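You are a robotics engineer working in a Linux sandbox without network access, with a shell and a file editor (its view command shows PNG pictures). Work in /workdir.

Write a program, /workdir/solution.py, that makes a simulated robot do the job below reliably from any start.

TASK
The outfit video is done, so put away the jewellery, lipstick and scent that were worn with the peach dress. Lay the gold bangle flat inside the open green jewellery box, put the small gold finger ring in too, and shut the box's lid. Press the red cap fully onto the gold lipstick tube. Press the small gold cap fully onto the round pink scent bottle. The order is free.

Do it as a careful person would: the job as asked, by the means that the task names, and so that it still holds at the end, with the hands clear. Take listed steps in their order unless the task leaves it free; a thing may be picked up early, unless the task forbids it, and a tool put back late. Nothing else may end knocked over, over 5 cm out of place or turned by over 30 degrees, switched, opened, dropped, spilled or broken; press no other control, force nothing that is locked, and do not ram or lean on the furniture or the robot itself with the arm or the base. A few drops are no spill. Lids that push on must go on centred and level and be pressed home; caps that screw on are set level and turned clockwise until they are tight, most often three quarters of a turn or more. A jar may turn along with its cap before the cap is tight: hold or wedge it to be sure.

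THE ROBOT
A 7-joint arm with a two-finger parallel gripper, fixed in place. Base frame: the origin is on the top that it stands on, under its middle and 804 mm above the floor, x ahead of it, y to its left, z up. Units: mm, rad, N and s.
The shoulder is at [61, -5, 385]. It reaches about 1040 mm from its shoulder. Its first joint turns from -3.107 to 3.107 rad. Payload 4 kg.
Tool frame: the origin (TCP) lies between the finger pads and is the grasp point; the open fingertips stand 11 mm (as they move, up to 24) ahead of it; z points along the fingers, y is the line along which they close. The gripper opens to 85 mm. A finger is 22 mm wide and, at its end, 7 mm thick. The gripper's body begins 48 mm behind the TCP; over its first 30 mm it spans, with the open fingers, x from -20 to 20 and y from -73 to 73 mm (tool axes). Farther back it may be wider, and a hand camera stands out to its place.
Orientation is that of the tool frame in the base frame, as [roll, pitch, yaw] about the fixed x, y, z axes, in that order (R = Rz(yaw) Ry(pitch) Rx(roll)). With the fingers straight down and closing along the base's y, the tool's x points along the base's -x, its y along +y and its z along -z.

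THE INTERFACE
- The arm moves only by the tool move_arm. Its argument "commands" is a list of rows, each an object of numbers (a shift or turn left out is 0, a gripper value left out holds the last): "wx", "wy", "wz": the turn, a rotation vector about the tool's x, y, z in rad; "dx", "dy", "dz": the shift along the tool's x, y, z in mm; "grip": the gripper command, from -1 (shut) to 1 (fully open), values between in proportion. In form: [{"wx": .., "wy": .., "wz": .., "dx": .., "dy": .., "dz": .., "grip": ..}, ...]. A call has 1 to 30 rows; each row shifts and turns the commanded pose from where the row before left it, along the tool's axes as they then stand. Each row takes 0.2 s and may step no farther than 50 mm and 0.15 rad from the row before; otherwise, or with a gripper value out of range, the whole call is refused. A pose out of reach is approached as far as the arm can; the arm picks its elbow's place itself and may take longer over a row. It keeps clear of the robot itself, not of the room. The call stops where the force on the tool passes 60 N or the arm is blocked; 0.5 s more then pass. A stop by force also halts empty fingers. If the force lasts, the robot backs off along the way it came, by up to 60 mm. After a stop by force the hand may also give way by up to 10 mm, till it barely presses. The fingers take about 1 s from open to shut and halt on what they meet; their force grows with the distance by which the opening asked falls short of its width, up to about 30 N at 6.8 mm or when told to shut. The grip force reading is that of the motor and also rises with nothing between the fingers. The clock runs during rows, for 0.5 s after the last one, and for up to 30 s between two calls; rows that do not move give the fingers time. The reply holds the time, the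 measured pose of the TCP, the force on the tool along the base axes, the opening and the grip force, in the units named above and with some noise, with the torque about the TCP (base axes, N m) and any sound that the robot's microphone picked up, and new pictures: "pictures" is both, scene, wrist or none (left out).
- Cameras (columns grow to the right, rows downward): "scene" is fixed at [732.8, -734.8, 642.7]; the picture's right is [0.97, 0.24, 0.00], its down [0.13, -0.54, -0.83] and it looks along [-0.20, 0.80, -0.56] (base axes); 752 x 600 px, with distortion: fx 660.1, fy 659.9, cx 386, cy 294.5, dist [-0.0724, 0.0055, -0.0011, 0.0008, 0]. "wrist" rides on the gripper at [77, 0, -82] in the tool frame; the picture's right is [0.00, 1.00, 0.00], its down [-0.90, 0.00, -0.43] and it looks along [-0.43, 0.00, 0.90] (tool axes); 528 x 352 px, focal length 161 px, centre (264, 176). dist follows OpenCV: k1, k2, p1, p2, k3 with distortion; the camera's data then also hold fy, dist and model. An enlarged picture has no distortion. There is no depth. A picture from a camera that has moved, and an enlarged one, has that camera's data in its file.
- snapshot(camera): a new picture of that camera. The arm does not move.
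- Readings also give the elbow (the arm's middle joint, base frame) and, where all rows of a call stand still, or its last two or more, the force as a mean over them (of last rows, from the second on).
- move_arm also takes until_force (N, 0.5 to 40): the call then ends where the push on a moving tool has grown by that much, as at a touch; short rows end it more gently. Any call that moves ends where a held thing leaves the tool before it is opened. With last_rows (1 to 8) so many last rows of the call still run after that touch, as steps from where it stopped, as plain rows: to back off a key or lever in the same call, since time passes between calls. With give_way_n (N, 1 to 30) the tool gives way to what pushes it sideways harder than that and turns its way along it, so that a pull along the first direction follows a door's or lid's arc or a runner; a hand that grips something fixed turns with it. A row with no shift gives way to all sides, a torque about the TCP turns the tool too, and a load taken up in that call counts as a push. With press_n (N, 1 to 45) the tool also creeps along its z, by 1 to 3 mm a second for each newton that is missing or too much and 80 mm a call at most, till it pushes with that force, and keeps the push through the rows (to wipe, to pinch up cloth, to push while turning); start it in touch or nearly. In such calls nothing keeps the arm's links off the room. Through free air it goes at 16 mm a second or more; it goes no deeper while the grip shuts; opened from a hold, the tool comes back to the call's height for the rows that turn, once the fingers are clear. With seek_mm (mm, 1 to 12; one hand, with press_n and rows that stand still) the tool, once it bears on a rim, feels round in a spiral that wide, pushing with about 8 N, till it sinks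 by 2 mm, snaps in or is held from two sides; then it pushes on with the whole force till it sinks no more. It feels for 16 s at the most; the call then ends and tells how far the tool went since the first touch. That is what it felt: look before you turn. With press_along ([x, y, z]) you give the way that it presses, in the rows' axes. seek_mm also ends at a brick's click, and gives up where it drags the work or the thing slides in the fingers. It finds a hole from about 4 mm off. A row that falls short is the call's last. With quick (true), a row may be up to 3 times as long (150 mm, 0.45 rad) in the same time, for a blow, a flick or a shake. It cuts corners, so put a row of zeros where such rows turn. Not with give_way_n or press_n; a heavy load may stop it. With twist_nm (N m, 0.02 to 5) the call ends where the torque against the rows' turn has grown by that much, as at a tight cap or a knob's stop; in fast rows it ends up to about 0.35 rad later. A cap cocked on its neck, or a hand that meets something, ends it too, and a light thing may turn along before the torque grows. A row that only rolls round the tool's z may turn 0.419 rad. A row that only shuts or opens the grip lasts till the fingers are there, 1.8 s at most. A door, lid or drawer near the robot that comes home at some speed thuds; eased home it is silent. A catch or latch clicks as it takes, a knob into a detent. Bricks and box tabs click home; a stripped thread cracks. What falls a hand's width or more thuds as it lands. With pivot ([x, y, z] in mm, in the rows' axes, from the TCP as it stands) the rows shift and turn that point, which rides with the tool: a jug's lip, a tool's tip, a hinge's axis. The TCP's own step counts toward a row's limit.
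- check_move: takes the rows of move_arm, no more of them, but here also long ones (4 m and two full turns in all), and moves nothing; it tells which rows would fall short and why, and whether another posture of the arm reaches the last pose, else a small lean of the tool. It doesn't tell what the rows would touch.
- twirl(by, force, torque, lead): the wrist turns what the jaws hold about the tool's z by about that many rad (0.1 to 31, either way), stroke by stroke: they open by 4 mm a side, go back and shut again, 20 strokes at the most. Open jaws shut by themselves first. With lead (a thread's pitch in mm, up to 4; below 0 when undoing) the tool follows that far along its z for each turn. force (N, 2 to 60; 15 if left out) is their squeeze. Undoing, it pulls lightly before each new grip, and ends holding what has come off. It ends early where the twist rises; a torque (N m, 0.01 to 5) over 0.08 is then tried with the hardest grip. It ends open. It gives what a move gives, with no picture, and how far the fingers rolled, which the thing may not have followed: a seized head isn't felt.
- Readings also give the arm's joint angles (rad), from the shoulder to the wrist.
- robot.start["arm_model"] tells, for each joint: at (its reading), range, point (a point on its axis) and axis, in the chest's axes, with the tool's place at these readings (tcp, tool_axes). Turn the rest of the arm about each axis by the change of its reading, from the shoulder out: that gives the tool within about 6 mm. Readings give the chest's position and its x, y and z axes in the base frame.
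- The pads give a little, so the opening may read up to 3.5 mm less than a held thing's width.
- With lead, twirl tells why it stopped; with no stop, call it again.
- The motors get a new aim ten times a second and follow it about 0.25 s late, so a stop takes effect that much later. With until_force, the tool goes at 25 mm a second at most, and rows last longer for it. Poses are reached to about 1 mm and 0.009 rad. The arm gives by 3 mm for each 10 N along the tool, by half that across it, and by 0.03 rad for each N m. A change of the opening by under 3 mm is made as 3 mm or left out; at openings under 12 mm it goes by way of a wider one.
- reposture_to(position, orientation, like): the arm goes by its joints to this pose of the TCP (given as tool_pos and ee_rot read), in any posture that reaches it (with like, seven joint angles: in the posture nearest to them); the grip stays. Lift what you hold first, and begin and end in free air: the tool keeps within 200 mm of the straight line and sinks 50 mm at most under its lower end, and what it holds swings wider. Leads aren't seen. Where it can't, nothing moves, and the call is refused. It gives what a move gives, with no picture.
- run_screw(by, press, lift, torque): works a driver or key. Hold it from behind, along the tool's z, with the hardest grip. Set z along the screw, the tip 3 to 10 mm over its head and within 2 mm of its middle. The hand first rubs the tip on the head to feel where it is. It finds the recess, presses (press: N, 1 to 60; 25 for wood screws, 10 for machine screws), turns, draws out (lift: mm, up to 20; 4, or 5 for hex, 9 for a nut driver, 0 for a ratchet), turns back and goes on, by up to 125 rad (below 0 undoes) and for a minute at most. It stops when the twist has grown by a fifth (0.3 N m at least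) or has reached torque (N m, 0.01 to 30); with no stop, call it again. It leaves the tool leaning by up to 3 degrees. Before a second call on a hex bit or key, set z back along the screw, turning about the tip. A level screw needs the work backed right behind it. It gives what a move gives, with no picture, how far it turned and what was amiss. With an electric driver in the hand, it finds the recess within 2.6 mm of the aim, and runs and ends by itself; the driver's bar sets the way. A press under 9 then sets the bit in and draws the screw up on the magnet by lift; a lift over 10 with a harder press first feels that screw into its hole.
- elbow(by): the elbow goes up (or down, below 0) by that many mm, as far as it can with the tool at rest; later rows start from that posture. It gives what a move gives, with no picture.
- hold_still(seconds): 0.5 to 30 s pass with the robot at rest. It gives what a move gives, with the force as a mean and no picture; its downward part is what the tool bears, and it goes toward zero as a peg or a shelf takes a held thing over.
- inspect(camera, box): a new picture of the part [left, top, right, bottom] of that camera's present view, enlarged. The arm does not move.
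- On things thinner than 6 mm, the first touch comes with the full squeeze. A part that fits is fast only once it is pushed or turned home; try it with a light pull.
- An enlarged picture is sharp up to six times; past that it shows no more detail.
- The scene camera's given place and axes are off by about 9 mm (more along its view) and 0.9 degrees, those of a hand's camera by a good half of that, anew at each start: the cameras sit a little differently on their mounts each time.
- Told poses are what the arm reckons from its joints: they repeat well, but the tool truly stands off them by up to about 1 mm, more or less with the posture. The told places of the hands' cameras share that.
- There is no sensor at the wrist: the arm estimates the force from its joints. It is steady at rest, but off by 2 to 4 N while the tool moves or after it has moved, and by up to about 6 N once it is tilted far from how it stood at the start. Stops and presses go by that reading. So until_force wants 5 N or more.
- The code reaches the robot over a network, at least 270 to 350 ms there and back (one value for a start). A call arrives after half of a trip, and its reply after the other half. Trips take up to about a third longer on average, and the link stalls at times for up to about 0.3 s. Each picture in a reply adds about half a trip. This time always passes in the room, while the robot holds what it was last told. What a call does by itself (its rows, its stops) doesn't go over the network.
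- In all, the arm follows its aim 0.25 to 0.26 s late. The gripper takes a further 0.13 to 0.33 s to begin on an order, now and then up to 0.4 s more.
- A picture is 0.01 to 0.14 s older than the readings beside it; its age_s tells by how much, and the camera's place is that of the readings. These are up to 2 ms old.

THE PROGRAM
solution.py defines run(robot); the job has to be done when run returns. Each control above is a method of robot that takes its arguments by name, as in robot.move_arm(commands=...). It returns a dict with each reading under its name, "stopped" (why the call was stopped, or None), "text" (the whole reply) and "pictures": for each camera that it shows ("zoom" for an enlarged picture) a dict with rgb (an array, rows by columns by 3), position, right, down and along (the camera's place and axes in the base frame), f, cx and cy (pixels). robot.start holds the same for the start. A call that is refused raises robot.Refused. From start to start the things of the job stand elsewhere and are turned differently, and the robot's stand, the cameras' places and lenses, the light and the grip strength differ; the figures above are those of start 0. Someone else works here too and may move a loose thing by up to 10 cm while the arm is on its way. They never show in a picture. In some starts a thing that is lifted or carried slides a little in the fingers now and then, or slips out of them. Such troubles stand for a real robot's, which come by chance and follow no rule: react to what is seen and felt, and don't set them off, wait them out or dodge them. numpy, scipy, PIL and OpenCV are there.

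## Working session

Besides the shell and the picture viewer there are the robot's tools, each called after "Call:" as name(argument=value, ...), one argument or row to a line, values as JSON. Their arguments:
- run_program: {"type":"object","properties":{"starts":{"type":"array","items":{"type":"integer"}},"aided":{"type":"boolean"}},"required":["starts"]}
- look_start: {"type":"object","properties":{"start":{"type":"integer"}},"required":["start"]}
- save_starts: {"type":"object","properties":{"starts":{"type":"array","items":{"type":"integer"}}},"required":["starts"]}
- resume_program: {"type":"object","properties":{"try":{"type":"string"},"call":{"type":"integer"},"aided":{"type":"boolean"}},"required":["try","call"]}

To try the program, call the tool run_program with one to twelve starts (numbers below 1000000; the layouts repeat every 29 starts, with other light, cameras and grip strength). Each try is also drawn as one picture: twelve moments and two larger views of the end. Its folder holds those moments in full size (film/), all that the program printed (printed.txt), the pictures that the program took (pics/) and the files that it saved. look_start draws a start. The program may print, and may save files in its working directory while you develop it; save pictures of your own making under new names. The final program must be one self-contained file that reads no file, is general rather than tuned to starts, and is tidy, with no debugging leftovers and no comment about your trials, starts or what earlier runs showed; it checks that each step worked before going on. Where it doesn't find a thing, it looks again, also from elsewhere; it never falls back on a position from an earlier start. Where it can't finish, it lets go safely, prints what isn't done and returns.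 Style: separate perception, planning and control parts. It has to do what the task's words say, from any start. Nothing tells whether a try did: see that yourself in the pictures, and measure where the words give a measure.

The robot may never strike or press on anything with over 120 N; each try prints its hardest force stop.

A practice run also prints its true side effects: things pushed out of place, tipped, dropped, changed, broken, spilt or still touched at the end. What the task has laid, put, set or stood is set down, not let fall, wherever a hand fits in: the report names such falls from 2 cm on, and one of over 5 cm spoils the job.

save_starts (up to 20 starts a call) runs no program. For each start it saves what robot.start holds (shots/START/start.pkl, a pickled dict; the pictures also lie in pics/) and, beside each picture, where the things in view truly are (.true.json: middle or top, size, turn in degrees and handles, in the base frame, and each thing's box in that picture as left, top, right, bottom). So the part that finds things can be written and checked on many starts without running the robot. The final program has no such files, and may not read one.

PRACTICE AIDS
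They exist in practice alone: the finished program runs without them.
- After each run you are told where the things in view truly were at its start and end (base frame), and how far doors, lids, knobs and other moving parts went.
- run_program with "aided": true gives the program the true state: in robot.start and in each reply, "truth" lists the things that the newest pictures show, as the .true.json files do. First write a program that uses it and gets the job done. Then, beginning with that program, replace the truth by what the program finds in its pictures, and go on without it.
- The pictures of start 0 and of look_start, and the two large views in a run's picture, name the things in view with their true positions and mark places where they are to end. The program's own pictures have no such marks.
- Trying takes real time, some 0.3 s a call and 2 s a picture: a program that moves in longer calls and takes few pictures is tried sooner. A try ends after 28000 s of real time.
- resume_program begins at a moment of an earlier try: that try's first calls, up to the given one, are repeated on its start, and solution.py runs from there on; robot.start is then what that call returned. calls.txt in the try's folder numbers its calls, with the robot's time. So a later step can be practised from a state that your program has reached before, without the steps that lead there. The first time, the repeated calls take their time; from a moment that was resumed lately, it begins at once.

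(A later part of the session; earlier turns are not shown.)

```bash
cd /workdir; cat src/e_planning.py
```

```text
# ======================================================================================
# Planning
# ======================================================================================

SHOULDER = np.array([60.0, 0.0, 385.0])
UPPER_ARM, FOREARM, WRIST_TO_TCP = 420.8, 314.4, 309.5
STAND = [(ORIGIN, np.array([-135.0, -140.0, -10.0]), np.array([130.0, 265.0, 102.0])),
         (ORIGIN, np.array([-70.0, -70.0, 0.0]), np.array([125.0, 70.0, 450.0])),
         (ORIGIN, np.array([-115.0, 135.0, 0.0]), np.array([-15.0, 235.0, 1200.0]))]
EASY_DISTANCE = 480.0     # from the arm's axis; there the hand can turn and lean every way
CLUTTER_HEIGHT = 80.0     # what else lies about on the table is taken to be lower than this
DRAWING_OPENING = 22      # keeps the other fingertip clear of the ring while one is hooked into it
SPINS = np.radians(np.arange(0, 360, 15))


def attitude(heading, tilt=0.0):
    """Fingers down with the camera toward `heading`, then leaned so that they point that way by `tilt`."""
    return turn(UP * heading) @ turn([0, -tilt, 0]) @ np.diag([1.0, -1.0, -1.0])


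def heading_of(R):
    return np.arctan2(R[0, 1], -R[1, 1])


def azimuth(point):
    return np.arctan2(point[1] - SHOULDER[1], point[0] - SHOULDER[0])


def table_place(distance, angle, z):
    """The place at a distance and an azimuth from the arm's upright axis."""
    return SHOULDER * [1, 1, 0] + distance * bearing(angle) + UP * z


def wrist_of(pose):
    return pose.p - WRIST_TO_TCP * pose.R[:, 2]


def elbow_of(pose):
    """About where the arm puts its elbow: up, and leaning the way that the hand leans."""
    reach = wrist_of(pose) - SHOULDER
    along = 0.5 + (UPPER_ARM ** 2 - FOREARM ** 2) / (2 * reach @ reach)
    out = 0.7 * UP - pose.R[:, 2]
    out -= reach * (out @ reach) / (reach @ reach)
    return SHOULDER + along * reach + out * np.sqrt(max(0, UPPER_ARM ** 2 - along ** 2 * (reach @ reach)) / (out @ out))


def twist_of(pose):
    """How far the hand is turned from having its camera on the side away from the robot."""
    return wrap(heading_of(pose.R) - azimuth(wrist_of(pose)))


def stretch(pose):
    """How near the arm is to its limits of reach at a pose: 0 when at ease, infinite beyond them."""
    wrist = wrist_of(pose)
    span, out = np.linalg.norm(wrist - SHOULDER), flat_distance(wrist, SHOULDER)
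    if not 260 < span < 732 or out < 200:
        return np.inf
    bend = np.arccos((FOREARM ** 2 + span ** 2 - UPPER_ARM ** 2) / (2 * FOREARM * span))
    slope, outward = np.arctan2(wrist[2] - SHOULDER[2], out) - bend, bearing(azimuth(wrist))
    along, under = (pose.R[:, 2] @ (outward * np.cos(a) + UP * np.sin(a)) for a in (slope, slope - np.pi / 2))
    if along < np.cos(1.9):
        return np.inf
    # A wrist that straightens may flip over, and so may the shoulder under a wrist that comes near its axis.
    flipping = 2.5 * max(0, 0.45 - under) + (max(0, 260 - out) / 40) ** 2
    reaching = (max(0, span - 660) / 45) ** 2 + (max(0, span - 716) / 5) ** 2
    return reaching + (max(0, 300 - span) / 30) ** 2 + flipping


def strain(pose):
    """The cost of working at a pose."""
    twist = abs(twist_of(pose))
    return stretch(pose) + 0.15 * twist ** 2 + 4 * max(0, twist - 2.55) if twist < 2.88 else np.inf


class Room:
    """What the hand has to keep clear of: the table, blocks that stand for things, and unknown clutter.

    It also keeps the hand from the poses in `failures`, so that a second try goes another way.
    """

    def __init__(self, table, blocks, clutter=(), failures=(), places=()):
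        self.table, self.failures = table, failures
        self.blocks = [(frame @ level((low + high) / 2), (high - low) / 2) for frame, low, high in blocks]
        self.clutter = cKDTree(clutter) if len(clutter) else None
        self.azimuths = [azimuth(place) for place in places]

    @classmethod
    def among(cls, table, things, clutter=(), failures=()):
        blocks = [part for thing in things for part in thing.blocks()]
        return cls(table, STAND + blocks, clutter, failures, [thing.middle for thing in things])

    def sway(self, pose):
        """The cost of an elbow that swings out beside all the things, to where walls and shelves may be."""
        elbow, known = elbow_of(pose), [azimuth(pose.p), *self.azimuths]
        beyond = np.clip(max(min(known) - azimuth(elbow), azimuth(elbow) - max(known)), 0, np.pi / 2)
        return (max(0, flat_distance(elbow, SHOULDER) * np.sin(beyond) - 40) / 35) ** 2

    def gaps(self, points):
        """For each of a stack of point sets its distance from the nearest block, up to 30."""
        cloud = points.reshape(-1, 3)
        low, high, gaps = cloud.min(0), cloud.max(0), np.full(len(cloud), 30.0)
        for frame, half in self.blocks:
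            extent = np.abs(frame.R) @ half + 30
            if np.all((frame.p + extent > low) & (frame.p - extent < high)):
                near = np.flatnonzero(cloud[:, 2] < frame.p[2] + extent[2])
                beyond = np.abs(frame.local(cloud[near])) - half
                x, y, z = beyond.T
                outside = np.sqrt(np.maximum(x, 0) ** 2 + np.maximum(y, 0) ** 2 + np.maximum(z, 0) ** 2)
                gaps[near] = np.minimum(gaps[near], outside)
        return gaps.reshape(points.shape[:-1]).min(-1)

    def risk(self, poses, body, wanted=14.0):
        """The cost of bringing the body to these poses; infinite if it would touch something."""
        pose = poses[0]
        first = pose.apply(body)
        if first[:, 2].min() < self.table - 1.5 or self.gaps(first) < 1.0:
            return np.inf
        gap = self.gaps(np.array([each.apply(body) for each in poses])).min()
        if gap < 1.0:
            return np.inf
        low = first[first[:, 2] < self.table + CLUTTER_HEIGHT]
        crowding = 0.0
        if self.clutter is not None and len(low):
            crowding = np.mean(np.clip(1 - self.clutter.query(low[:, :2])[0] / 25, 0, 1) ** 2)
        headroom = first[body[:, 2] < -50, 2].min() - self.table
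        repeats = sum(max(0, 1 - np.linalg.norm(failure.p - pose.p) / 100 - angle_between(failure.R, pose.R) / 0.6)
                      for failure in self.failures)
        tightness = max(0, 1 - gap / wanted) ** 2 + max(0, 1 - headroom / 35) ** 2
        return 4 * tightness + 8 * crowding + repeats + self.sway(pose)


def cheapest(options, surcharge):
    """Of (cost, option) pairs the one whose cost and surcharge are least: (total, option)."""
    best = (np.inf, None)
    for cost, option in sorted(options, key=lambda pair: pair[0]):
        if cost >= best[0]:
            break
        total = cost + surcharge(option)
        if total < best[0]:
            best = (total, option)
    return best


def between(start, goal, step):
    """Poses along the straight way from one pose to another, without the first."""
    swing = Rotation.from_matrix(goal.R @ start.R.T).as_rotvec()
    count = max(1, int(np.ceil(max(np.linalg.norm(goal.p - start.p) / step, np.linalg.norm(swing) / 0.13))))
    return [Pose(start.p + share * (goal.p - start.p), turn(share * swing) @ start.R)
            for share in np.arange(1, count + 1) / count]


def length_of(stops):
    return sum(map(flat_distance, stops, stops[1:]))


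def track(stops, count):
    """So many evenly spaced places on a way by the stops that bends round the robot, without the first."""
    marks = np.cumsum([0] + [flat_distance(a, b) + 1 for a, b in zip(stops, stops[1:])])
    distances, angles = [flat_distance(stop, SHOULDER) for stop in stops], [azimuth(stop) for stop in stops]
    return np.array([table_place(np.interp(mark, marks, distances), np.interp(mark, marks, angles), 0)
                     for mark in np.linspace(0, marks[-1], count + 1)[1:]])


def exposure(edge, stops):
    """The cost of carrying a thing by the stops, for the chance that it would go over the table's edge if it fell."""
    beyond = edge.local(track(stops, 20))[:, 0] if edge else -np.inf
    return length_of(stops) / 25 * np.mean(np.exp(np.minimum(beyond, 20) / 40))


def sweep(start, twist, goal, way, turning, leaning):
    """Poses that take the hand round the robot by the places in `way`; `turning` and `leaning` time its turns."""
    def lean(pose):
        return attitude(heading_of(pose.R)).T @ pose.R

    def heading(pose, twist):
        return twist + wrap(azimuth(wrist_of(pose)) - azimuth(pose.p))

    stops, climb = [start.p, *way, goal.p], goal.p[2] - start.p[2]
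    first, last = heading(start, twist), heading(goal, twist_of(goal))
    swing = Rotation.from_matrix(lean(start).T @ lean(goal)).as_rotvec()
    count = int(np.hypot(length_of(stops), climb) / 30 + (abs(last - first) + np.linalg.norm(swing)) / 0.13) + 1
    poses = []
    for share, place in zip(np.arange(1, count + 1) / count, track(stops, count)):
        turned, leaned = (np.interp(share, timing, (0, 1)) for timing in (turning, leaning))
        R = attitude(azimuth(place) + first + turned * (last - first)) @ lean(start) @ turn(leaned * swing)
        poses.append(Pose(place + UP * (start.p[2] + share * climb), R))
    return poses


def outside(box, points):
    """How far each point lies beside the box, seen from above."""
    return np.linalg.norm(np.maximum(np.abs(box.pose.local(points)[..., :2]) - BOX_HALF, 0), axis=-1)


def ways_across(start, goal, box, edge):
    """(cost, places passed) of the best ways between two places: round the box and away from the edge, if given."""
    ways = [[]] + [[(start + goal) / 2 - edge.R[:, 0] * inward] for inward in (0, 40) if edge]
    for margin in (45, 80, 120) if box else ():
        corners = box.pose.apply(np.array([(1, 1, 0), (1, -1, 0), (-1, -1, 0), (-1, 1, 0)]) * [*BOX_HALF + margin, 0])
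        ways += [[corners[(first + step * k) % 4] for k in range(count)]
                 for first in range(4) for step, count in ((1, 1), (1, 2), (-1, 2))]
    options = [((length_of([start, *way, goal]) - flat_distance(start, goal)) / 200, way) for way in ways
               if not (box and way) or outside(box, track([start, *way, goal], 30)).min() > 0]
    options.append((3, [table_place(EASY_DISTANCE, (azimuth(start) + azimuth(goal)) / 2, 0)]))
    options = [(cost + exposure(edge, [start, *way, goal]), way) for cost, way in options]
    return sorted(options[:-1], key=lambda pair: pair[0])[:8] + options[-1:]


def plan_route(start, twist, goal, body, room, hazards=None):
    """A way up from `start`, across above the clutter, and down to `goal`, as low as is safe: (cost, poses).

    For a loaded hand, `hazards` are the open box and the table's edge. So that nothing can fall into the
    one from a height, or over the other, the way keeps from both, and is rather long than high.
    """
    def raised(pose, height, slanted):
        rise = max(0.0, room.table + height - pose.apply(body)[:, 2].min())
        return pose.shifted(rise * (pose.R[:, 2] / min(pose.R[2, 2], -0.5) if slanted else UP))

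    def build(height, slanted, *manner):
        top, far = raised(start, height, slanted), raised(goal, height, slanted)
        return between(start, top, 15), sweep(top, twist, far, *manner), between(far, goal, 15)

    def surcharge(option):
        up, across, down = build(*option)
        effort = max(stretch(pose) for pose in across + down) + min(max(stretch(pose) for pose in up), 3.0)
        if effort == np.inf:
            return np.inf
        points = np.array([pose.apply(body) for pose in up + across + down])
        gaps = room.gaps(points)
        wanted = np.concatenate([np.full(len(up), ends[0]), np.full(len(across), 20), np.full(len(down), ends[1])])
        if np.any(gaps < np.minimum(1.0, wanted - 0.5)):
            return np.inf
        sag = max(0.0, room.table + CLUTTER_HEIGHT - points[len(up):len(up) + len(across), :, 2].min())
        sway = max(0, max(map(room.sway, across[::2])) - max(room.sway(start), room.sway(goal)))
        cost = 0.2 * effort + sway + sag / 5 + np.max(np.minimum(wanted, 20) - gaps).clip(0) / 3
        if shun:
            margins = outside(shun, points[:, body[:, 2] > 15].mean(1))
            cost += max(0, min(30, margins[0], margins[-1]) - margins.min()) / 4
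        return cost

    shun, edge = hazards or (None, None)
    ends = room.gaps(np.array([start.apply(body), goal.apply(body)]))
    ways = ways_across(start.p, goal.p, shun, edge)
    timings = {(0, 1): 0, (0, 0.4): 0.15, (0.6, 1): 0.15}
    options = [(extra + rise / (15 if hazards else 80) + 0.2 * slanted + timings[turning] + timings[leaning],
                (CLUTTER_HEIGHT + 6 + rise, slanted, way, turning, leaning))
               for rise, slanted, (extra, way), turning, leaning
               in itertools.product((0, 30, 65, 110, 160), (False, True), ways, timings, timings)]
    cost, option = cheapest(options, surcharge)
    if option is None:
        return cost, None
    up, across, down = build(*option)
    return cost, [up[-1], *across, down[-1]]


def plan_views(point, distance, shifts, seat, body, room, like=None, slant=0.38, avoid=()):
    """Poses, `shifts` apart sideways, from which the hand camera sees a point past the fingers.

    They keep to the orientation `like`, or else look at about `slant` from the vertical; and they keep
    the camera away from the places in `avoid`.
    """
    sight = turn([0, -0.2, 0]) @ UP
    tilts = np.radians(np.arange(-30, 61, 10))
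    attitudes = [attitude(azimuth(point) + spin, tilt) for spin in SPINS[::2] for tilt in tilts]
    options = []
    for R in attitudes + ([] if like is None else [like]):
        ray = R @ sight
        for extra in (0, 30, 60, 100):
            eye = point - (distance + extra) * ray
            poses = [Pose(eye + shift * R[:, 1] - R @ seat.p, R) for shift in shifts]
            if like is None:
                off = 3 * abs(np.arccos(-ray[2]) - slant) + 0.5 * abs(twist_of(poses[0]))
            else:
                off = 3 * angle_between(R, like)
            stale = sum(max(0, 4 - np.linalg.norm(eye - place) / 40) for place in avoid)
            options.append((max(map(strain, poses)) + off + stale + extra / 60, poses))

    def surcharge(poses):
        if min(pose.apply(body)[:, 2].min() for pose in poses) < room.table + CLUTTER_HEIGHT + 5:
            return np.inf
        lines = np.linspace(point, [pose.apply(seat.p) for pose in poses], 40)[5:]
        wanted = np.minimum(15, np.linalg.norm(lines[:, 0] - point, axis=1) / 4)
        return room.risk(poses, body, 30) + 8 * max(0, 1 - np.min(room.gaps(lines) / wanted)) ** 2

    _, poses = cheapest(options, surcharge)
    if poses is None:
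        raise Setback("there is no place to look from")
    return poses


def calibration_poses(point, seat, room):
    """Poses that show a point to the hand camera from many sides and in many parts of its picture."""
    poses = []
    for twist, tilt, seen_at in [(-1.7, 0, (10, 0, 200)), (-1.7, 0, (40, 0, 330)), (0, 0, (40, 0, 330)),
                                 (1.7, 0, (40, 0, 330)), (1.7, 0, (10, 0, 200)), (0, 0, (10, 0, 190)),
                                 (0, 0, (110, 90, 200)), (0, 0, (110, -90, 200)), (0, 0.45, (0, 0, 220)),
                                 (0, -0.25, (110, 0, 190)), (-0.9, 0.3, (60, 0, 230)), (0.9, 0.3, (60, 0, 230))]:
        R = attitude(azimuth(point) + twist, tilt)
        for rise in (0, 50):
            pose = Pose(point - R @ seen_at + UP * rise, R)
            line = np.linspace(point + UP * 25, pose.apply(seat.p), 40)
            if strain(pose) + room.risk([pose], hand_points(30), 30) < 4 and room.gaps(line) > 10:
                poses.append(pose)
                break
    return poses


@dataclass(frozen=True)
class Hold:
    """How a thing is gripped."""
    width: float          # between the pads
    opening: float        # to go round the thing
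    height: float         # of the pads' lowest corner above the thing's foot
    sides: tuple          # how far beside the thing's middle the grip may lie
    tilts: tuple          # in degrees
    tilt_cost: float
    slides: tuple = ()    # how far off the pads' middle an upright grip may also lie
    sag: float = 0.0      # how far the thing's free side may sink while it is carried


HOLDS = {BANGLE: Hold(5.6, 22, 0.2, (-32.2, 32.2), (0, 8, -8, 16, -16, 24, 32), 10.0, sag=16.0),
         RING: Hold(24.4, 38, 0.2, (0,), (0, 4, -4, 8, -8, 12, -12, 16, -16, 20, -20, 26), 35.0, (-6, 6)),
         RED_CAP: Hold(19.2, 35, 13.0, (0,), tuple(range(-20, 71, 5)), 1.5),
         GOLD_CAP: Hold(21.0, 37, 5.0, (0,), tuple(range(-20, 71, 5)), 1.5)}


def low_corner(tilt, opening):
    """The point between the fingertips' lowest corners, in the frame of a tool that leans by `tilt`."""
    return np.array([-PAD_HALF if tilt >= 0 else PAD_HALF, 0, fingertip(opening)])


def grips_for(name):
    """(cost, pose of the tool in the thing's frame) for each way to hold a thing."""
    hold, grips = HOLDS[name], []
    for tilt, side in itertools.product(np.radians(hold.tilts), hold.sides):
        R, corner = attitude(0, tilt), low_corner(tilt, hold.width)
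        # A leaning pad reaches low only near its corner, so the thing is taken nearer to that.
        if name in SOCKETS:
            ahead = PAD_HALF * np.cos(2 * tilt)
        else:
            ahead = min(PAD_HALF, 0.19 * Thing(name, ORIGIN).height / max(abs(np.tan(tilt)), 1e-3))
        grip = Pose(np.array([np.sign(corner[0]) * ahead, side, hold.height]) - R @ corner, R)
        grips.append((hold.tilt_cost * abs(tilt), grip))
        grips += [(abs(slide) / 4, grip.shifted([slide, 0, 0])) for slide in hold.slides if tilt == 0]
    return grips


@dataclass(frozen=True)
class Visit:
    """A pose at which the hand works, and the one above it from which it comes and to which it returns."""
    pose: Pose
    hover: Pose

    def shifted(self, by):
        return Visit(self.pose.shifted(by), self.hover.shifted(by))

    def shaft(self):
        """Poses on the way out, and on past the hover."""
        way = self.hover.p - self.pose.p
        return [self.pose.shifted(share * way) for share in (0, 0.2, 0.4, 0.6, 0.8, 1, 1.4, 1.8)]


def plan_visit(spots, grip, body, room, rise, slanted=False, wish=lambda hover: 0):
    """The best Visit that has the tool at `grip` on a round thing at one of the (cost, pose) spots: (cost, visit).

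    The hand leaves straight up or, if `slanted`, also along its fingers. `wish` adds to the cost of a hover.
    """
    options = []
    for (cost, spot), spun in itertools.product(spots, [level(np.zeros(3), spin) @ grip for spin in SPINS]):
        pose = spot @ spun
        if pose.R[2, 2] < -0.25:
            for extra, way in [(0, UP), (0.1, -pose.R[:, 2])][:1 + slanted]:
                visit = Visit(pose, pose.shifted(way * rise))
                effort = max(strain(pose), strain(visit.hover)) + 5 * abs(pose.R[2, 1])
                options.append((cost + extra + effort + wish(visit.hover), visit))
    return cheapest(options, lambda visit: room.risk(visit.shaft(), body))


def gripping_body(name):
    """Points of the hand that goes round a thing and closes on it."""
    shut = hand_points(round(HOLDS[name].width))
    return np.vstack([hand_points(HOLDS[name].opening), shut[shut[:, 2] > 0]])


def carried_body(name, grip, sag=0.0):
    """Points of the hand, opened enough to let go, and of the thing that it holds at `grip`."""
    points = Thing(name, ORIGIN).points()[::3]
    levers = np.abs(grip.local(points)[:, 1:2])
    return np.vstack([hand_points(release_opening(name)), grip.local(points - UP * sag * levers / levers.max())])


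def release_opening(name):
    return max(15, round(HOLDS[name].width + 8))


def plan_placing(name, grip, origin, spots, room):
    """The best (cost, Visit) that puts a thing, held at `grip` and brought from `origin`, at one of the spots."""
    body, spot = carried_body(name, grip), spots[0][1]
    if name in SOCKETS:
        return plan_visit(spots, grip, body, room, 22 + SOCKETS[name].rim - SOCKETS[name].home)
    entry = 140 * np.sign(spot.local(origin)[1]) * spot.R[:, 1]
    return plan_visit(spots, grip, body, room, BOX_HEIGHT - BOX_FLOOR + HOLDS[name].sag + 4,
                      wish=lambda hover: 0.5 * min(strain(hover.shifted(entry)), 4))


def plan_transfer(thing, room, spots, room_at_spots):
    """The Visits that pick a thing up and, in the same grip, put it at one of the spots; None if there are none."""
    visits, body = {}, gripping_body(thing.name)

    def picking(grip, wish):
        return plan_visit([(0, thing.pose)], grip, body, room, thing.height + 15, True, wish)

    def surcharge(grip):
        cost, pick = picking(grip, lambda hover: 0)
        more, put = plan_placing(thing.name, grip, thing.middle, spots, room_at_spots) if pick else (0, None)
        if put:
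            cost, pick = picking(grip, lambda hover: 0.6 * abs(twist_of(hover) - twist_of(put.hover)))
        visits[id(grip)] = pick, put
        return cost + more

    _, grip = cheapest(grips_for(thing.name), surcharge)
    return grip and visits[id(grip)]


def plan_drawing(ring, room):
    """How a leaning fingertip, hooked into the ring, draws it to where upright fingers can grip it: (Visit, way).

    None if that is not needed, or not possible.
    """
    upright = [(cost, grip) for cost, grip in grips_for(RING) if grip.R[2, 2] < -np.cos(0.1)]
    body, core = hand_points(DRAWING_OPENING), ring.middle + lathe((ring.radius - 4, 0))

    @lru_cache(maxsize=None)
    def unease(*way):
        spot = ring.pose.shifted(way)
        return min(plan_visit([(cost, spot)], grip, gripping_body(RING), room, 19)[0] for cost, grip in upright)

    def surcharge(drawing):
        visit, way = drawing
        if room.gaps(np.linspace(core, core + way, 20)).min() < 0.5:
            return np.inf
        cost = room.risk([*visit.shaft(), visit.pose.shifted(way / 2), visit.pose.shifted(way)], body)
        if cost == np.inf:
            return cost
        track = np.linspace(ring.middle, ring.middle + way, 7)[2:, :2]
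        margin = room.clutter.query(track)[0].min() if room.clutter else np.inf    # the table's edge counts as clutter
        return cost + max(0, 35 - margin) / 3 + unease(*way)

    as_it_lies = unease(0, 0, 0)
    if as_it_lies <= 6:
        return None
    options = []
    for tilt, side, spin in itertools.product(np.radians((30, -30, 42, -42, 52, 60)), (-1, 1), SPINS):
        R = attitude(spin + np.pi * (tilt > 0), tilt)
        hook = low_corner(tilt, DRAWING_OPENING) + [0, side * (DRAWING_OPENING / 2 + 3.5), 0]
        pose = Pose(ring.pose.p + 2 * bearing(spin) - R @ hook, R)
        visit = Visit(pose, pose.shifted(15 * (UP - R[:, 2])))
        for way in np.outer((20, 30, 45, 65, 90, 130), bearing(spin)):
            effort = np.linalg.norm(way) / 20 + abs(tilt) + strain(pose) + strain(pose.shifted(way))
            options.append((effort, (visit, way)))
    cost, drawing = cheapest(options, surcharge)
    return drawing if cost < as_it_lies else None


def plan_pushing(cap, room):
    """The Visit at which the shut fingertips bear on the top of a cap."""
    visits = []
    for tilt in np.radians(np.arange(0, 61, 10)):
        R = attitude(0, tilt)
        grip = Pose(UP * cap.height - R @ [-PAD_HALF * (tilt > 0), 0, fingertip(0)], R)
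        cost, visit = plan_visit([(0, cap.pose)], grip, hand_points(0), room, 20)
        visits.append((cost + 3 * tilt, visit))
    _, visit = min(visits, key=lambda pair: pair[0])
    if visit is None:
        raise Setback(f"the hand cannot get onto the {cap.name}")
    return visit


def gate_offsets(hover, body, box):
    """Level shifts that take the fingertips and what they hold from over the box to beside it, away from the lid."""
    tips = hover.apply(body[body[:, 2] > 15])
    ways = [box.pose.R @ bearing(angle) for angle in np.radians(np.arange(80, 281, 20))]
    return [way * next(d for d in range(0, 400, 5) if outside(box, tips + d * way).min() > 12) for way in ways]


def plan_lookout(hover, offsets, start, wish, body, room):
    """A pose at one of the offsets from a hover, from which the hand can come in; `wish` adds to a pose's cost."""
    def surcharge(pose):
        cost = room.risk([pose, pose.shifted(UP * 30)], body) + room.risk(between(pose, hover, 10), body, 4)
        return cost + wish(pose) if cost < np.inf else cost

    poses = [hover.shifted(offset) for offset in offsets]
    options = [(strain(pose) + (flat_distance(start.p, pose.p) + flat_distance(pose.p, hover.p)) / 200, pose)
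               for pose in poses]
    return cheapest(options, surcharge)[1] or hover


def plan_righting(cap, room, spots, steps=3):
    """The next move that brings a fallen cap toward standing on its mouth: (cost, (pick, put)).

    One grip turns it by a quarter at the most, or only takes it to where the arm has the room for that.
    """
    hold = HOLDS[cap.name]
    body, fingers = hand_points(hold.opening), hand_points(round(hold.width))

    def visit(pose):
        return Visit(pose, pose.shifted(UP * 35))

    def effort(pose):
        return max(strain(pose), strain(visit(pose).hover))

    def moves(tilt):
        """The pick at this lean, and the ways to put the cap down again."""
        picks = []
        for heading in headings:
            R = attitude(heading, tilt)
            pose = Pose(cap.middle - R[:, 2] * (fingertip(hold.width) - 5), R)
            pose = pose.shifted(UP * max(0, room.table + 1.5 - pose.apply(fingers)[:, 2].min()))
            picks.append((effort(pose) + 0.5 * abs(tilt), pose))
        cost, pick = cheapest(picks, lambda pose: room.risk(visit(pose).shaft(), body))
        if pick is None:
            return
        held = replace(cap, pose=pick.inverse() @ cap.pose)
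        for lean, spot, heading in itertools.product((tilt - np.pi / 2, tilt, tilt + np.pi / 2), spots, SPINS[::2]):
            R = attitude(heading, lean)
            upward = round((R @ held.axis)[2])
            if -0.6 < lean < 1.1 and upward >= max(cap.axis[2] - 0.1, 2 - steps):
                pose = Pose(spot - R @ held.middle, R)
                lowest = pose.apply(np.vstack([fingers, held.points()]))[:, 2].min()
                pose = pose.shifted(UP * (room.table - lowest))
                way = flat_distance(spot, cap.middle) / 200
                yield cost + effort(pose) + way + 4 * (1 - upward), (pick, pose, replace(cap, pose=pose @ held.pose))

    def surcharge(move):
        _, put, laid = move
        cost = room.risk(visit(put).shaft(), body)
        if laid.axis[2] < 0.7 and cost < np.inf:
            cost += plan_righting(laid, room, [laid.middle], 1 - round(laid.axis[2]))[0] / 2
        return cost

    # A cap that is as long as it is wide can also be taken by its ends.
    quarters = np.array((0, 1, 2, 3) if abs(cap.height - hold.width) < 2 else (0, 2))
    headings = SPINS if abs(cap.axis[2]) > 0.7 else np.arctan2(cap.axis[1], cap.axis[0]) + np.pi / 2 * quarters
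    options = [move for tilt in np.radians((-33, 0, 20, 40, 57)) for move in moves(tilt)]
    cost, move = cheapest(options, surcharge)
    return cost, move and (visit(move[0]), visit(move[1]))


def floor_spots(box, other=None):
    """(cost, pose) of places on the box's floor; best in the middle, or round or within the `other` hoop."""
    if other is None:
        options = [(abs(x) / 40 + abs(y) / 25, x, y) for x in (-4, 0) for y in range(-21, 22, 7)]
    else:
        centre = np.clip(box.pose.local(other.middle)[:2], (-8, -20), (4, 20))
        options = [(np.hypot(x, y) / 4, *(centre + (x, y))) for x in (-8, -4, 0) for y in (-8, -4, 0, 4, 8)]
    return [(cost, box.pose @ level((x, y, BOX_FLOOR))) for cost, x, y in options]


def lies_in(thing, box):
    """Whether a hoop lies on the box's floor, and flat if it is the bangle."""
    is_between_walls = np.all(np.abs(box.pose.local(thing.middle)[:2]) < (BOX_INNER_HALF + BOX_HALF) / 2)
    top = box.pose.local(thing.points())[:, 2].max() - BOX_FLOOR
    return bool(is_between_walls and top < (13 if thing.name == BANGLE else 30))


def plan_closing(box, room):
    """Poses that take the lid from open to shut by its knob; the first is the one above the knob."""
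    head = KNOB + UP * 10.5
    lids = [replace(box, lid=angle).lid_pose for angle in np.linspace(box.lid, 0, 21)]
    slab = Room(0, [(ORIGIN, *box.blocks()[-2][1:])])

    def path(side, first, last, offset):
        upright = box.pose.R @ attitude(0 if side > 0 else np.pi)
        pinch = np.array([-side * offset, 0, fingertip(KNOB_WIDTH) - 5])
        leans = [turn(box.pose.R[:, 1] * lean) @ upright for lean in np.linspace(first, last, len(lids))]
        return [Pose(lid.apply(head) - R @ pinch, R) for lid, R in zip(lids, leans)]

    def surcharge(poses):
        fingers = np.array([lid.local(pose.apply(hand_points(KNOB_WIDTH))) for lid, pose in zip(lids, poses)])
        gap = slab.gaps(fingers).min()
        return np.inf if gap < 0.5 else max(0, 2.5 - gap) + room.risk(poses[::2], hand_points(KNOB_WIDTH + 16))

    options, first_leans, last_leans = [], (0.45, 0.3, 0.15, 0.07, 0), (0, -0.15, -0.3, 0.15)
    for side, first, last, offset in itertools.product((1, -1), first_leans, last_leans, (5, 7)):
        poses = path(side, min(first, box.lid), last, offset)
        options.append((max(map(strain, poses[::4])) + 2 * abs(last) - first + 0.3 * (side < 0) + offset / 5, poses))
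    _, poses = cheapest(options, surcharge)
    if poses is None:
        raise Setback("the hand cannot follow the lid")
    return [poses[0].shifted(-45 * poses[0].R[:, 2]), *poses]
```

```bash
cd /workdir; cat src/g_job.py
```

```text
# ======================================================================================
# The job
# ======================================================================================

ROUNDS, ATTEMPTS = 3, 4
HARMLESS_FALL = 25.0
DEPTH_SLACK = 15.0        # how far the hand camera may sit off along its view
TELLING_SUPPORT = 0.7     # the share of its outline that tells a thing from another of its colour and girth
CAP_GAP = 2.5             # the largest gap that is measured under a cap that is home
RIM_SEARCH = [(0, 0), (0, -0.8), (-0.8, 0), (0.8, 0), (0, 0.8), (-1, -1), (1, -1), (1, 1), (-1, 1),
              (0, -1.7), (-1.7, 0), (1.7, 0), (0, 1.7)]
SEARCH_PLACES = [(520, -0.1), (400, 0.7), (760, -0.3), (330, 1.4), (780, 0.4), (300, -0.2), (620, 1.0)]


class Job:
    """Knows where the things are and what the hand holds, and does the steps."""

    def __init__(self, robot):
        self.arm = Arm(robot)
        self.cameras = Cameras(robot)
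        self.table = 0.0
        self.edge = None          # of the table
        self.things = {}          # those that the hand camera has confirmed
        self.hints = {}           # where the scene camera suggests them
        self.clutter = {}         # round each thing
        self.fallen = {}          # how far each thing fell that has not been set down since
        self.vacated = []         # things as they lay where they were taken from
        self.failures = []        # poses of the tool at the setbacks of the present step
        self.lids = (LID_OPEN,)   # the angles at which the lid may be
        self.held = None          # the thing in the hand, in the hand camera's frame
        self.held_look = None     # the same as the pictures show it, in the tool frame

    # ---- what is known ----

    def note(self, thing):
        """Record a thing, and give it as recorded: the box or a hoop that is about on the table is right on it."""
        height = thing.points()[:, 2].min() - self.table
        self.things[thing.name] = thing.shifted(UP * -height) if thing.name in (BOX, *HOOPS) and height < 3 else thing
        return self.things[thing.name]

    def others(self, *names):
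        return [thing for name, thing in self.things.items() if name not in names]

    @property
    def all_clutter(self):
        return np.vstack([np.empty((0, 2)), *self.clutter.values()])

    def room(self, *without):
        return Room.among(self.table, self.others(*without), self.all_clutter, self.failures)

    def room_at(self, base, name):
        """The room for putting a thing on `base`; hoops in the box are too low to be in the way."""
        return self.room(name, *(HOOPS if base == BOX else [base]))

    @property
    def grip(self):
        """The tool's pose in the frame of the held thing."""
        return (self.cameras.seat @ self.held.pose).inverse()

    def load(self, tool):
        """The held thing, with the tool at a pose."""
        return replace(self.held, pose=tool @ self.grip.inverse())

    @property
    def body(self):
        """Points of the hand and of its load, in the tool frame."""
        if not self.held:
            return hand_points(round(self.arm.opening))
        return carried_body(self.held.name, self.grip, HOLDS[self.held.name].sag)

    @property
    def hand_screens(self):
        """What the hand and its load hide from the hand camera, in the tool frame."""
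        return hand_screens(round(self.arm.opening)) + (self.load(ORIGIN).screens() if self.held else [])

    def guesses(self, name):
        """The attitudes in which a thing is looked for."""
        if name not in self.fallen:
            return guesses_for(name, self.table, self.lids)
        known, box = self.things.get(name), self.things.get(BOX)
        is_far_from_box = box and known and outside(box, known.middle) >= 120
        return fallen_guesses(name, self.table, None if is_far_from_box else box)

    def spots(self, name):
        """The places, as (cost, pose), at which a thing may end."""
        if name in SOCKETS:
            return [(0, self.things[SOCKETS[name].base].pose.shifted(UP * SOCKETS[name].home))]
        box = self.things[BOX]
        return floor_spots(box, *(hoop for hoop in self.others(name) if hoop.name in HOOPS and lies_in(hoop, box)))

    def free_places(self):
        """The places on the table from which things have been taken."""
        return [thing.middle for thing in self.vacated if thing.points()[:, 2].min() < self.table + 4]

    # ---- moving and looking ----

    def route(self, goal, *without):
        box = self.things.get(BOX)
        hazards = self.held and (box if box and box.lid > LID_SHUT else None, self.edge)
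        return plan_route(self.arm.pose, self.arm.twist, goal, self.body, self.room(*without), hazards)

    def travel(self, goal, *without):
        """Take the hand to a pose, clear of all the things but those named."""
        _, poses = self.route(goal, *without)
        if poses is None:
            self.failures.append(goal)
            raise Setback("there is no clear way for the hand")
        self.arm.go(poses)

    def watch(self):
        """Follow, roughly, the tall things that someone has moved; gives their names."""
        if self.cameras.scene_skew is None:
            return []
        view = self.cameras.glance()
        moved = [displaced(view, self.things[name], self.others(name)) for name in TALL_THINGS if name in self.things]
        return [self.note(thing).name for thing in moved if thing]

    def views_of(self, thing, distance, shifts, **wishes):
        """Poses from which to look at a thing."""
        self.watch()
        point = thing.pose.apply(UP * (60 if thing.name == BOX else thing.height * 0.7))
        room = self.room() if thing.name == BOX else self.room(thing.name)
        return plan_views(point, distance, shifts, self.cameras.seat, self.body, room, **wishes)

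    def close_up(self, thing, margin):
        points = thing.points()
        middle = (points.min(0) + points.max(0)) / 2
        return self.cameras.close_up(self.arm.pose, middle, np.linalg.norm(points - middle, axis=1).max() + margin)

    def examine(self, name, view, allowed=within_reach):
        """Look closely at a view's candidates for a thing, and note the first that proves to be it."""
        others = self.others(name)
        for candidate in candidates(view, self.guesses(name), others, allowed):
            close = self.close_up(candidate, 15)
            if name in self.fallen:
                thing = interpret([close], candidate.middle, self.guesses(name), others)
            else:
                thing = confirm([close], candidate, others, 6, DEPTH_SLACK, TELLING_SUPPORT)
                thing = thing and close.slid(thing, candidate.middle[2])
            if thing:
                self.note(thing)
                self.clutter[name] = clutter_in(view, self.table, self.things.values(), self.arm.pose.apply(self.body))
                return close
        return None

    def look_round(self, hint, sides):
        """Look for a thing near a place, from up to so many sides."""
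        def is_near(point, margin):
            return flat_distance(point, hint.middle) < 170 + margin

        tried = []
        for _ in range(sides):
            self.travel(self.views_of(hint, 420 if hint.name == BOX else 330, [0], avoid=tried)[0])
            view = self.close_up(hint, 130)
            tried.append(view.pose.p)
            close = self.examine(hint.name, view, is_near)
            if close:
                return close
        return None

    def search(self, name):
        """A close view of a thing: where it was, where the scene camera shows it, or else anywhere on the table."""
        hints = [self.things[name]] if name in self.things else self.hints.pop(name, [])[:1]
        close = hints and self.look_round(hints[0], 3 if name in self.fallen else 2)
        if not close:
            self.things.pop(name, None)
            for hint in candidates(self.cameras.overview("scene"), self.guesses(name), [])[:2]:
                close = close or self.look_round(hint, 2)
        for distance, angle in SEARCH_PLACES:
            if not close:
                self.travel(self.views_of(Thing(RING, level(table_place(distance, angle, self.table))), 400, [0])[0])
                close = self.examine(name, self.cameras.overview("wrist"))
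        if not close:
            if name in HOLDS:
                self.fallen.setdefault(name, 0.0)
            raise Setback(f"the {name} is not to be seen")
        return close

    def locate(self, name):
        """Find a thing; if it has fallen, also tell from several sides how it lies."""
        views = [self.search(name)]
        if name in self.fallen:
            thing = self.things[name]
            for _ in range(2):
                self.travel(self.views_of(thing, 200, [0], slant=0.6, avoid=[view.pose.p for view in views])[0])
                views.append(self.close_up(thing, 20))
            self.note(interpret(views[1:], thing.middle, self.guesses(name), self.others(name)) or thing)
        return self.things[name]

    def views_from_two_sides(self, thing, like):
        """Close views of a thing from two places near the orientation `like`."""
        views = []
        for pose in self.views_of(thing, 270 if thing.name == BOX else 185, [-35, 35], like=like):
            self.travel(pose)
            views.append(self.close_up(thing, 12))
        return views

    def measure(self, name, like):
        """Place a thing exactly, with the hand near the orientation `like`."""
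        thing = confirm(self.views_from_two_sides(self.things[name], like), self.things[name], self.others(name), 8, 3)
        if not thing:
            raise Setback(f"the {name} is not where it was")
        return self.note(thing)

    def sees_in_place(self, thing, tolerance):
        screens = [self.arm.pose.apply(screen) for screen in self.hand_screens] + screens_of(self.others(thing.name))
        return is_unmoved(self.close_up(thing, 10), thing, screens, tolerance)

    def hover_over(self, thing, hover, *without):
        """Go to a pose over a thing, and make sure that the thing is still there and no other has come near."""
        self.travel(hover, *without)
        self.arm.settle(hover, 1.0)
        for name in self.watch():
            raise Setback(f"the {name} has been moved")
        if not self.sees_in_place(thing, 5 if thing.name == BOX else 2.5):
            raise Setback(f"the {thing.name} is not where it was")

    def calibrate(self):
        """Measure how the hand camera sits and how high the table is, by viewing one thing from all round."""
        plans = [(name, calibration_poses(self.things[name].middle, self.cameras.seat, self.room()))
                 for name in (RING, BANGLE, GOLD_CAP, RED_CAP) if name in self.things]
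        for name, poses in sorted(plans, key=lambda plan: -len(plan[1])):
            thing, sightings = self.things[name], []
            for pose in poses:
                self.travel(pose)
                view = self.close_up(thing, 28)
                seen = confirm([view], thing, [], 28, DEPTH_SLACK)
                if seen:
                    sightings.append((view, view.project(seen.middle)))
            if len(sightings) >= 6:
                mount, middle, misses = solve_mount(sightings, thing.middle)
                table = middle[2] - thing.height / 2
                if np.sum(misses < 1.1) >= max(6, 0.7 * len(misses)) and abs(table) < 12:
                    self.cameras.mount, self.table = mount, table
                    return
        raise Setback("the hand camera could not be calibrated")

    def get_bearings(self):
        """Find all the things and the table's edge, and measure how the two cameras sit."""
        scene = self.cameras.overview("scene")
        self.hints = survey(scene, self.table)
        self.arm.grip(30)
        views = {}
        for name in (*TALL_THINGS, *HOOPS, GOLD_CAP):    # last the cap, which has the outline of the ring
            try:
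                views[name] = self.search(name)
            except Setback as setback:
                print(f"Looking round: {setback}.")
        self.calibrate()
        for name, view in views.items():
            old, true_view = self.things[name], view.placed(view.pose @ self.cameras.mount)
            place = true_view.at_height(view.project(old.middle), self.table + old.height / 2)
            self.things[name] = old.shifted(place - old.middle)
        self.edge = table_edge(self.all_clutter, [ORIGIN.p, *(thing.pose.p for thing in self.things.values())])
        self.cameras.scene_skew = skew_of(scene, [self.things[name] for name in TALL_THINGS if name in views])

    # ---- handling ----

    def is_holding(self):
        return self.arm.opening > HOLDS[self.held.name].width - 3.8

    def check_grip(self):
        """Make sure that the thing is still held, and allow for any slide between the fingers."""
        if not self.is_holding():
            raise Setback(f"the {self.held.name} is not in the hand")
        seat, thing = self.cameras.seat, self.load(ORIGIN)
        view = self.close_up(self.load(self.arm.pose), 10)
        near, fingers = view.placed(seat), hand_screens(round(self.arm.opening))
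        if self.held_look is None:
            thing = fit([near], thing, (0, 2), 3, fingers).thing
        result = fit([near], self.held_look or thing, (2, 1, 2, 0.01, 0.03, 0.01), 4, fingers)
        if self.held_look is None:
            self.held_look = result.thing
        elif result.support > 0.5 and outline_shift(near, result.thing, self.held_look) > 0.8:
            thing = replace(thing, pose=result.thing.pose @ self.held_look.pose.inverse() @ thing.pose)
            self.held_look = result.thing
        self.held = replace(thing, pose=seat.inverse() @ thing.pose)
        return view

    def take(self, thing, visit):
        """Pick a thing up by a Visit planned for it; gives the Visit as it was made."""
        name, hold = thing.name, HOLDS[thing.name]
        self.arm.grip(hold.opening)
        measured = self.measure(name, visit.pose.R)
        visit = visit.shifted(measured.middle - thing.middle)
        self.hover_over(measured, visit.hover, name)
        # A hoop is so thin that the fingertips have to rest on what it lies on.
        touched = self.arm.feel(visit.pose.shifted(UP * -6 * (name in HOOPS)))
        if touched and self.arm.pose.p[2] > visit.pose.p[2] + 3:
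            self.arm.go([visit.hover], 20)
            raise Setback(f"the fingers met something above the {name}")
        if name in SOCKETS:
            self.arm.settle(visit.pose, 1.0, 2)
        self.arm.grip(0)
        if abs(self.arm.opening - hold.width) > 3.8:
            self.arm.grip(hold.opening)
            self.arm.go([visit.hover], 20)
            raise Setback(f"the fingers did not close on the {name}")
        camera = self.close_up(measured, 10).pose
        self.held, self.held_look = replace(measured, pose=camera.inverse() @ measured.pose), None
        self.vacated.append(self.things.pop(name))
        self.check_grip()
        self.arm.go([visit.hover], 20)
        return visit

    def set_down(self, visit):
        """From the hover, lower the held thing until it is borne; let go and draw back."""
        self.arm.settle(visit.hover, 1.0)
        self.arm.feel(visit.pose.shifted(UP * -12))
        if not self.is_holding():
            raise Setback(f"the {self.held.name} slipped out")
        self.arm.rise(1.0)
        self.let_go()
        self.arm.go([visit.hover], 20)

    def let_go(self):
        """Open the fingers; how the thing lies is unsure until it has been looked at."""
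        name = self.held.name
        self.things[name], self.held, self.fallen[name] = self.load(self.arm.pose), None, 0.0
        self.arm.grip(release_opening(name))

    def put_back(self):
        """Set the held thing down where a thing was taken from, or else right below."""
        self.check_grip()
        spots = [(flat_distance(place, self.arm.pose.p) / 50, level([*place[:2], self.table + 2]))
                 for place in self.free_places()]
        _, visit = plan_visit(spots, self.grip, carried_body(self.held.name, self.grip), self.room(), 30)
        if visit and self.route(visit.hover)[1]:
            self.travel(visit.hover)
        else:
            height = self.load(self.arm.pose).pose.p[2] - self.table
            visit = Visit(self.arm.pose.shifted(UP * -height), self.arm.pose)
        self.set_down(visit)

    def transfer(self, name, base):
        """The Visits that pick a thing up and put it in its place on `base`."""
        visits = plan_transfer(self.things[name], self.room(name), self.spots(name), self.room_at(base, name))
        if visits is None:
            raise Setback(f"the hand cannot take the {name} as it lies")
        return visits

    def placing(self, base):
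        """The Visit that puts the held thing in its place on `base`."""
        name = self.held.name
        _, visit = plan_placing(name, self.grip, self.arm.pose.p, self.spots(name), self.room_at(base, name))
        if visit is None:
            raise Setback(f"the {name} cannot be put in its place with this grip")
        return visit

    def approach(self, base):
        """Carry the held thing to beside its place on `base`, from where that can be seen; gives the Visit there."""
        visit, target, room = self.placing(base), self.things[base], self.room_at(base, self.held.name)

        def wish(pose):
            shown = shown_share(self.cameras.prospect(ORIGIN), self.hand_screens, pose.local(target.landmark()))
            return 3 * max(0, 0.7 - shown) + self.route(pose)[0]

        offsets = gate_offsets(visit.hover, self.body, target) if base == BOX else [45 * bearing(a) for a in SPINS[::3]]
        self.travel(plan_lookout(visit.hover, offsets, self.arm.pose, wish, self.body, room))
        return visit

    def bring(self, name, base):
        """Take a thing that has been located and hold it over its place on `base`; gives the Visit there."""
        self.locate(base)
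        self.measure(base, self.transfer(name, base)[1].pose.R)
        self.take(self.things[name], self.transfer(name, base)[0])
        visit = base not in self.watch() and self.approach(base)
        if not visit or not self.sees_in_place(self.things[base], 5 if base == BOX else 2):
            self.locate(base)
            self.measure(base, self.placing(base).pose.R)
            visit = self.approach(base)
        self.check_grip()
        self.arm.go([visit.hover], 15)
        return visit

    def draw_out(self, ring):
        """If upright fingers cannot get round the ring, draw it over the table to where they can."""
        drawing = plan_drawing(ring, self.room(RING))
        if drawing:
            visit, way = drawing
            self.arm.grip(DRAWING_OPENING)
            self.hover_over(ring, visit.hover, RING)
            self.arm.feel(visit.pose.shifted(UP * -6))
            self.arm.go([self.arm.pose.shifted(way - UP * 0.5)], 5)
            self.arm.go([self.arm.pose.shifted(visit.hover.p - visit.pose.p)], 10)
            self.things[RING] = ring.shifted(way)
            self.locate(RING)

    def stand_up(self, name):
        """Turn a fallen cap, grip by grip, until it stands on its mouth."""
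        for _ in range(5):
            cap = self.locate(name)
            if cap.axis[2] > 0.7:
                del self.fallen[name]
                return
            spots = [cap.middle] * bool(cap.middle[2] < self.table + 30) + self.free_places()
            _, visits = plan_righting(cap, self.room(name), spots)
            if visits is None:
                raise Setback(f"the hand cannot take the {name} as it lies")
            self.take(cap, visits[0])
            self.travel(visits[1].hover)
            self.set_down(visits[1])
        raise Setback(f"the {name} does not stand upright")

    def lay_again(self, hoop):
        """Lift a hoop that has fallen into the box and set it down properly, if the fingers fit round it."""
        room = self.room(hoop.name)
        visits = plan_transfer(hoop, room, [(0, hoop.pose)], room)
        if visits:
            self.set_down(self.take(hoop, visits[0]))

    def push_home(self, cap):
        """Press a cap that sits loosely on its place, from above with the shut fingers."""
        self.arm.grip(0)
        visit = plan_pushing(cap, self.room(cap.name, SOCKETS[cap.name].base))
        self.hover_over(cap, visit.hover)
        self.arm.go([visit.pose.shifted(UP * 4)], 5)
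        self.arm.press(visit.pose, np.inf, visit.pose.p[2] - self.gap_under(cap))
        self.arm.go([visit.hover], 20)

    def is_stowed(self, name):
        """Whether a hoop is seen to lie in the box, near where it is thought to be."""
        box, thought = self.things[BOX], self.things.get(name)
        if not thought:
            return False
        flat = Thing(name, level([*thought.middle[:2], box.pose.p[2] + BOX_FLOOR]))
        views = self.views_from_two_sides(flat, self.arm.pose.R)
        hoop = interpret(views, thought.middle, [flat, thought], self.others(name))
        self.things[name] = hoop or thought
        return bool(hoop) and lies_in(hoop, box)

    def gap_under(self, cap):
        """How far a cap stands above its home."""
        socket = SOCKETS[cap.name]
        return cap.pose.p[2] - self.things[socket.base].pose.p[2] - socket.home

    # ---- the steps ----

    def stow(self, name):
        """Lay the bangle or the ring in the box."""
        hoop = self.locate(name)
        if BOX not in self.things or not lies_in(hoop, self.things[BOX]):
            if name == RING:
                self.draw_out(hoop)
            self.set_down(self.bring(name, BOX))
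        elif self.fallen.get(name, 0) > HARMLESS_FALL:
            self.lay_again(hoop)
        if not self.is_stowed(name):
            raise Setback(f"the {name} does not lie properly in the box")
        self.fallen[name] = 0.0

    def shut_lid(self, _):
        """Make sure that both hoops are in the box, and ease the lid down by its knob."""
        box = self.locate(BOX)
        for name in HOOPS:
            if box.lid > LID_SHUT and not self.is_stowed(name):
                self.stow(name)
                box = self.locate(BOX)
        if box.lid > LID_SHUT:
            self.arm.grip(KNOB_WIDTH + 16)
            box = self.measure(BOX, plan_closing(box, self.room(BOX, *HOOPS))[0].R)
            above, first, *arc = plan_closing(box, self.room(BOX, *HOOPS))
            self.hover_over(box, above)
            self.lids = (LID_OPEN, 0.0)
            if self.arm.feel(first):
                raise Setback("the fingers met the lid")
            self.arm.settle(first, 1.0, 2)
            self.arm.grip(0)
            if abs(self.arm.opening - KNOB_WIDTH) > 4.5:
                self.arm.grip(KNOB_WIDTH + 16)
                raise Setback("the fingers did not close on the knob")
            self.arm.follow(arc[:-1], 5)
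            self.arm.feel(arc[-1].shifted(UP * -6), 1.0)
            self.things[BOX], short = replace(box, lid=0.0), self.arm.pose.p[2] - arc[-1].p[2]
            self.arm.grip(KNOB_WIDTH + 16)
            self.arm.rise(50)
            if short > 6:
                raise Setback("the lid did not come right down")
        if self.measure(BOX, self.arm.pose.R).lid > LID_SHUT:
            raise Setback("the lid is not shut")

    def put_on(self, name):
        """Take a cap, guide it onto its place and press; tells whether it snapped."""
        socket = SOCKETS[name]
        if name in self.fallen:
            self.stand_up(name)
        else:
            self.locate(name)
        visit = self.bring(name, socket.base)
        mouth = self.check_grip().pose.apply(self.held.pose.p)
        home = self.arm.pose.shifted(self.things[socket.base].pose.apply(UP * socket.home) - mouth)
        rim = home.p[2] + socket.rim - socket.home
        for offset in RIM_SEARCH:
            line = home.shifted(turn(UP * heading_of(home.R)) @ [*offset, 0])
            self.arm.settle(line.shifted(UP * (rim + 4 - line.p[2])), 0.35)
            outcome = self.arm.press(line, rim, home.p[2])
            if not self.is_holding():
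                raise Setback(f"the {name} slipped out")
            if outcome != "rim":
                self.let_go()
                self.arm.rise(45)
                return outcome == "home"
            self.arm.rise(8)
        self.arm.go([visit.hover], 20)
        raise Setback(f"the {name} catches on the rim")

    def seated(self, name):
        """The cap, measured, if it sits on the thing that it belongs to; else None."""
        socket = SOCKETS[name]
        cap, base = self.things.get(name), self.things.get(socket.base)
        if not cap or not base or flat_distance(cap.middle, base.middle) > 15:
            return None
        views = self.views_from_two_sides(cap, attitude(heading_of(self.arm.pose.R), 0.5))
        guesses = [Thing(name, base.pose.shifted(UP * height)) for height in np.arange(socket.home, socket.rim + 12, 4)]
        best = max((fit(views, guess, (1, 1, 3), 2.5) for guess in guesses), key=lambda result: result.support)
        if best.support < 0.55:
            return None
        self.things[name] = best.thing
        return best.thing

    def cap(self, name):
        """Press a cap fully onto the thing that it belongs to."""
        snapped = False
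        cap = self.seated(name)
        if not cap:
            snapped = self.put_on(name)
            cap = self.seated(name)
        if cap and (not snapped or self.gap_under(cap) > CAP_GAP):
            self.push_home(cap)
            cap = self.seated(name)
        if not cap or self.gap_under(cap) > CAP_GAP:
            raise Setback(f"the {name} is not on")

    def withdraw(self):
        """Note a thing that has slipped out, put back one that is still held, and get the hand clear."""
        if self.held and not self.is_holding():
            name, place = self.held.name, self.load(self.arm.pose).pose.p
            self.things[name], self.held = Thing(name, level([*place[:2], self.table])), None
            self.fallen[name] = place[2] - self.table
        if self.held:
            self.put_back()
        self.arm.rise(max(0, self.table + CLUTTER_HEIGHT - self.arm.pose.apply(self.body)[:, 2].min()))
        self.arm.unwind()

    def attempt(self, step, *arguments):
        """Do a step, retrying after setbacks; tells whether it got done."""
        self.failures = []
        for _ in range(ATTEMPTS):
            try:
                self.withdraw()
                step(*arguments)
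                return True
            except Exception as trouble:    # whatever it is, the hand must not be left holding or touching anything
                print(f"Setback: {trouble}.")
                self.failures.append(self.arm.pose)
        return False


def run(robot):
    """Do each step that is due, come back to those that failed, and tell what is left undone."""
    job = Job(robot)
    job.attempt(job.get_bearings)
    left = {BANGLE: (job.stow, "the bangle is not in the box"), RING: (job.stow, "the ring is not in the box"),
            BOX: (job.shut_lid, "the lid is not shut"),
            RED_CAP: (job.cap, "the lipstick is not capped"), GOLD_CAP: (job.cap, "the scent is not capped")}
    for _ in range(ROUNDS):
        for name, (step, _) in list(left.items()):
            is_due = name != BOX or left.keys().isdisjoint(HOOPS)
            if is_due and job.attempt(step, name):
                del left[name]
    undone = [what for _, what in left.values()] + ["the hand is not clear"] * (not job.attempt(job.withdraw))
    print("Not done: " + "; ".join(undone) + "." if undone else "All done.")
```

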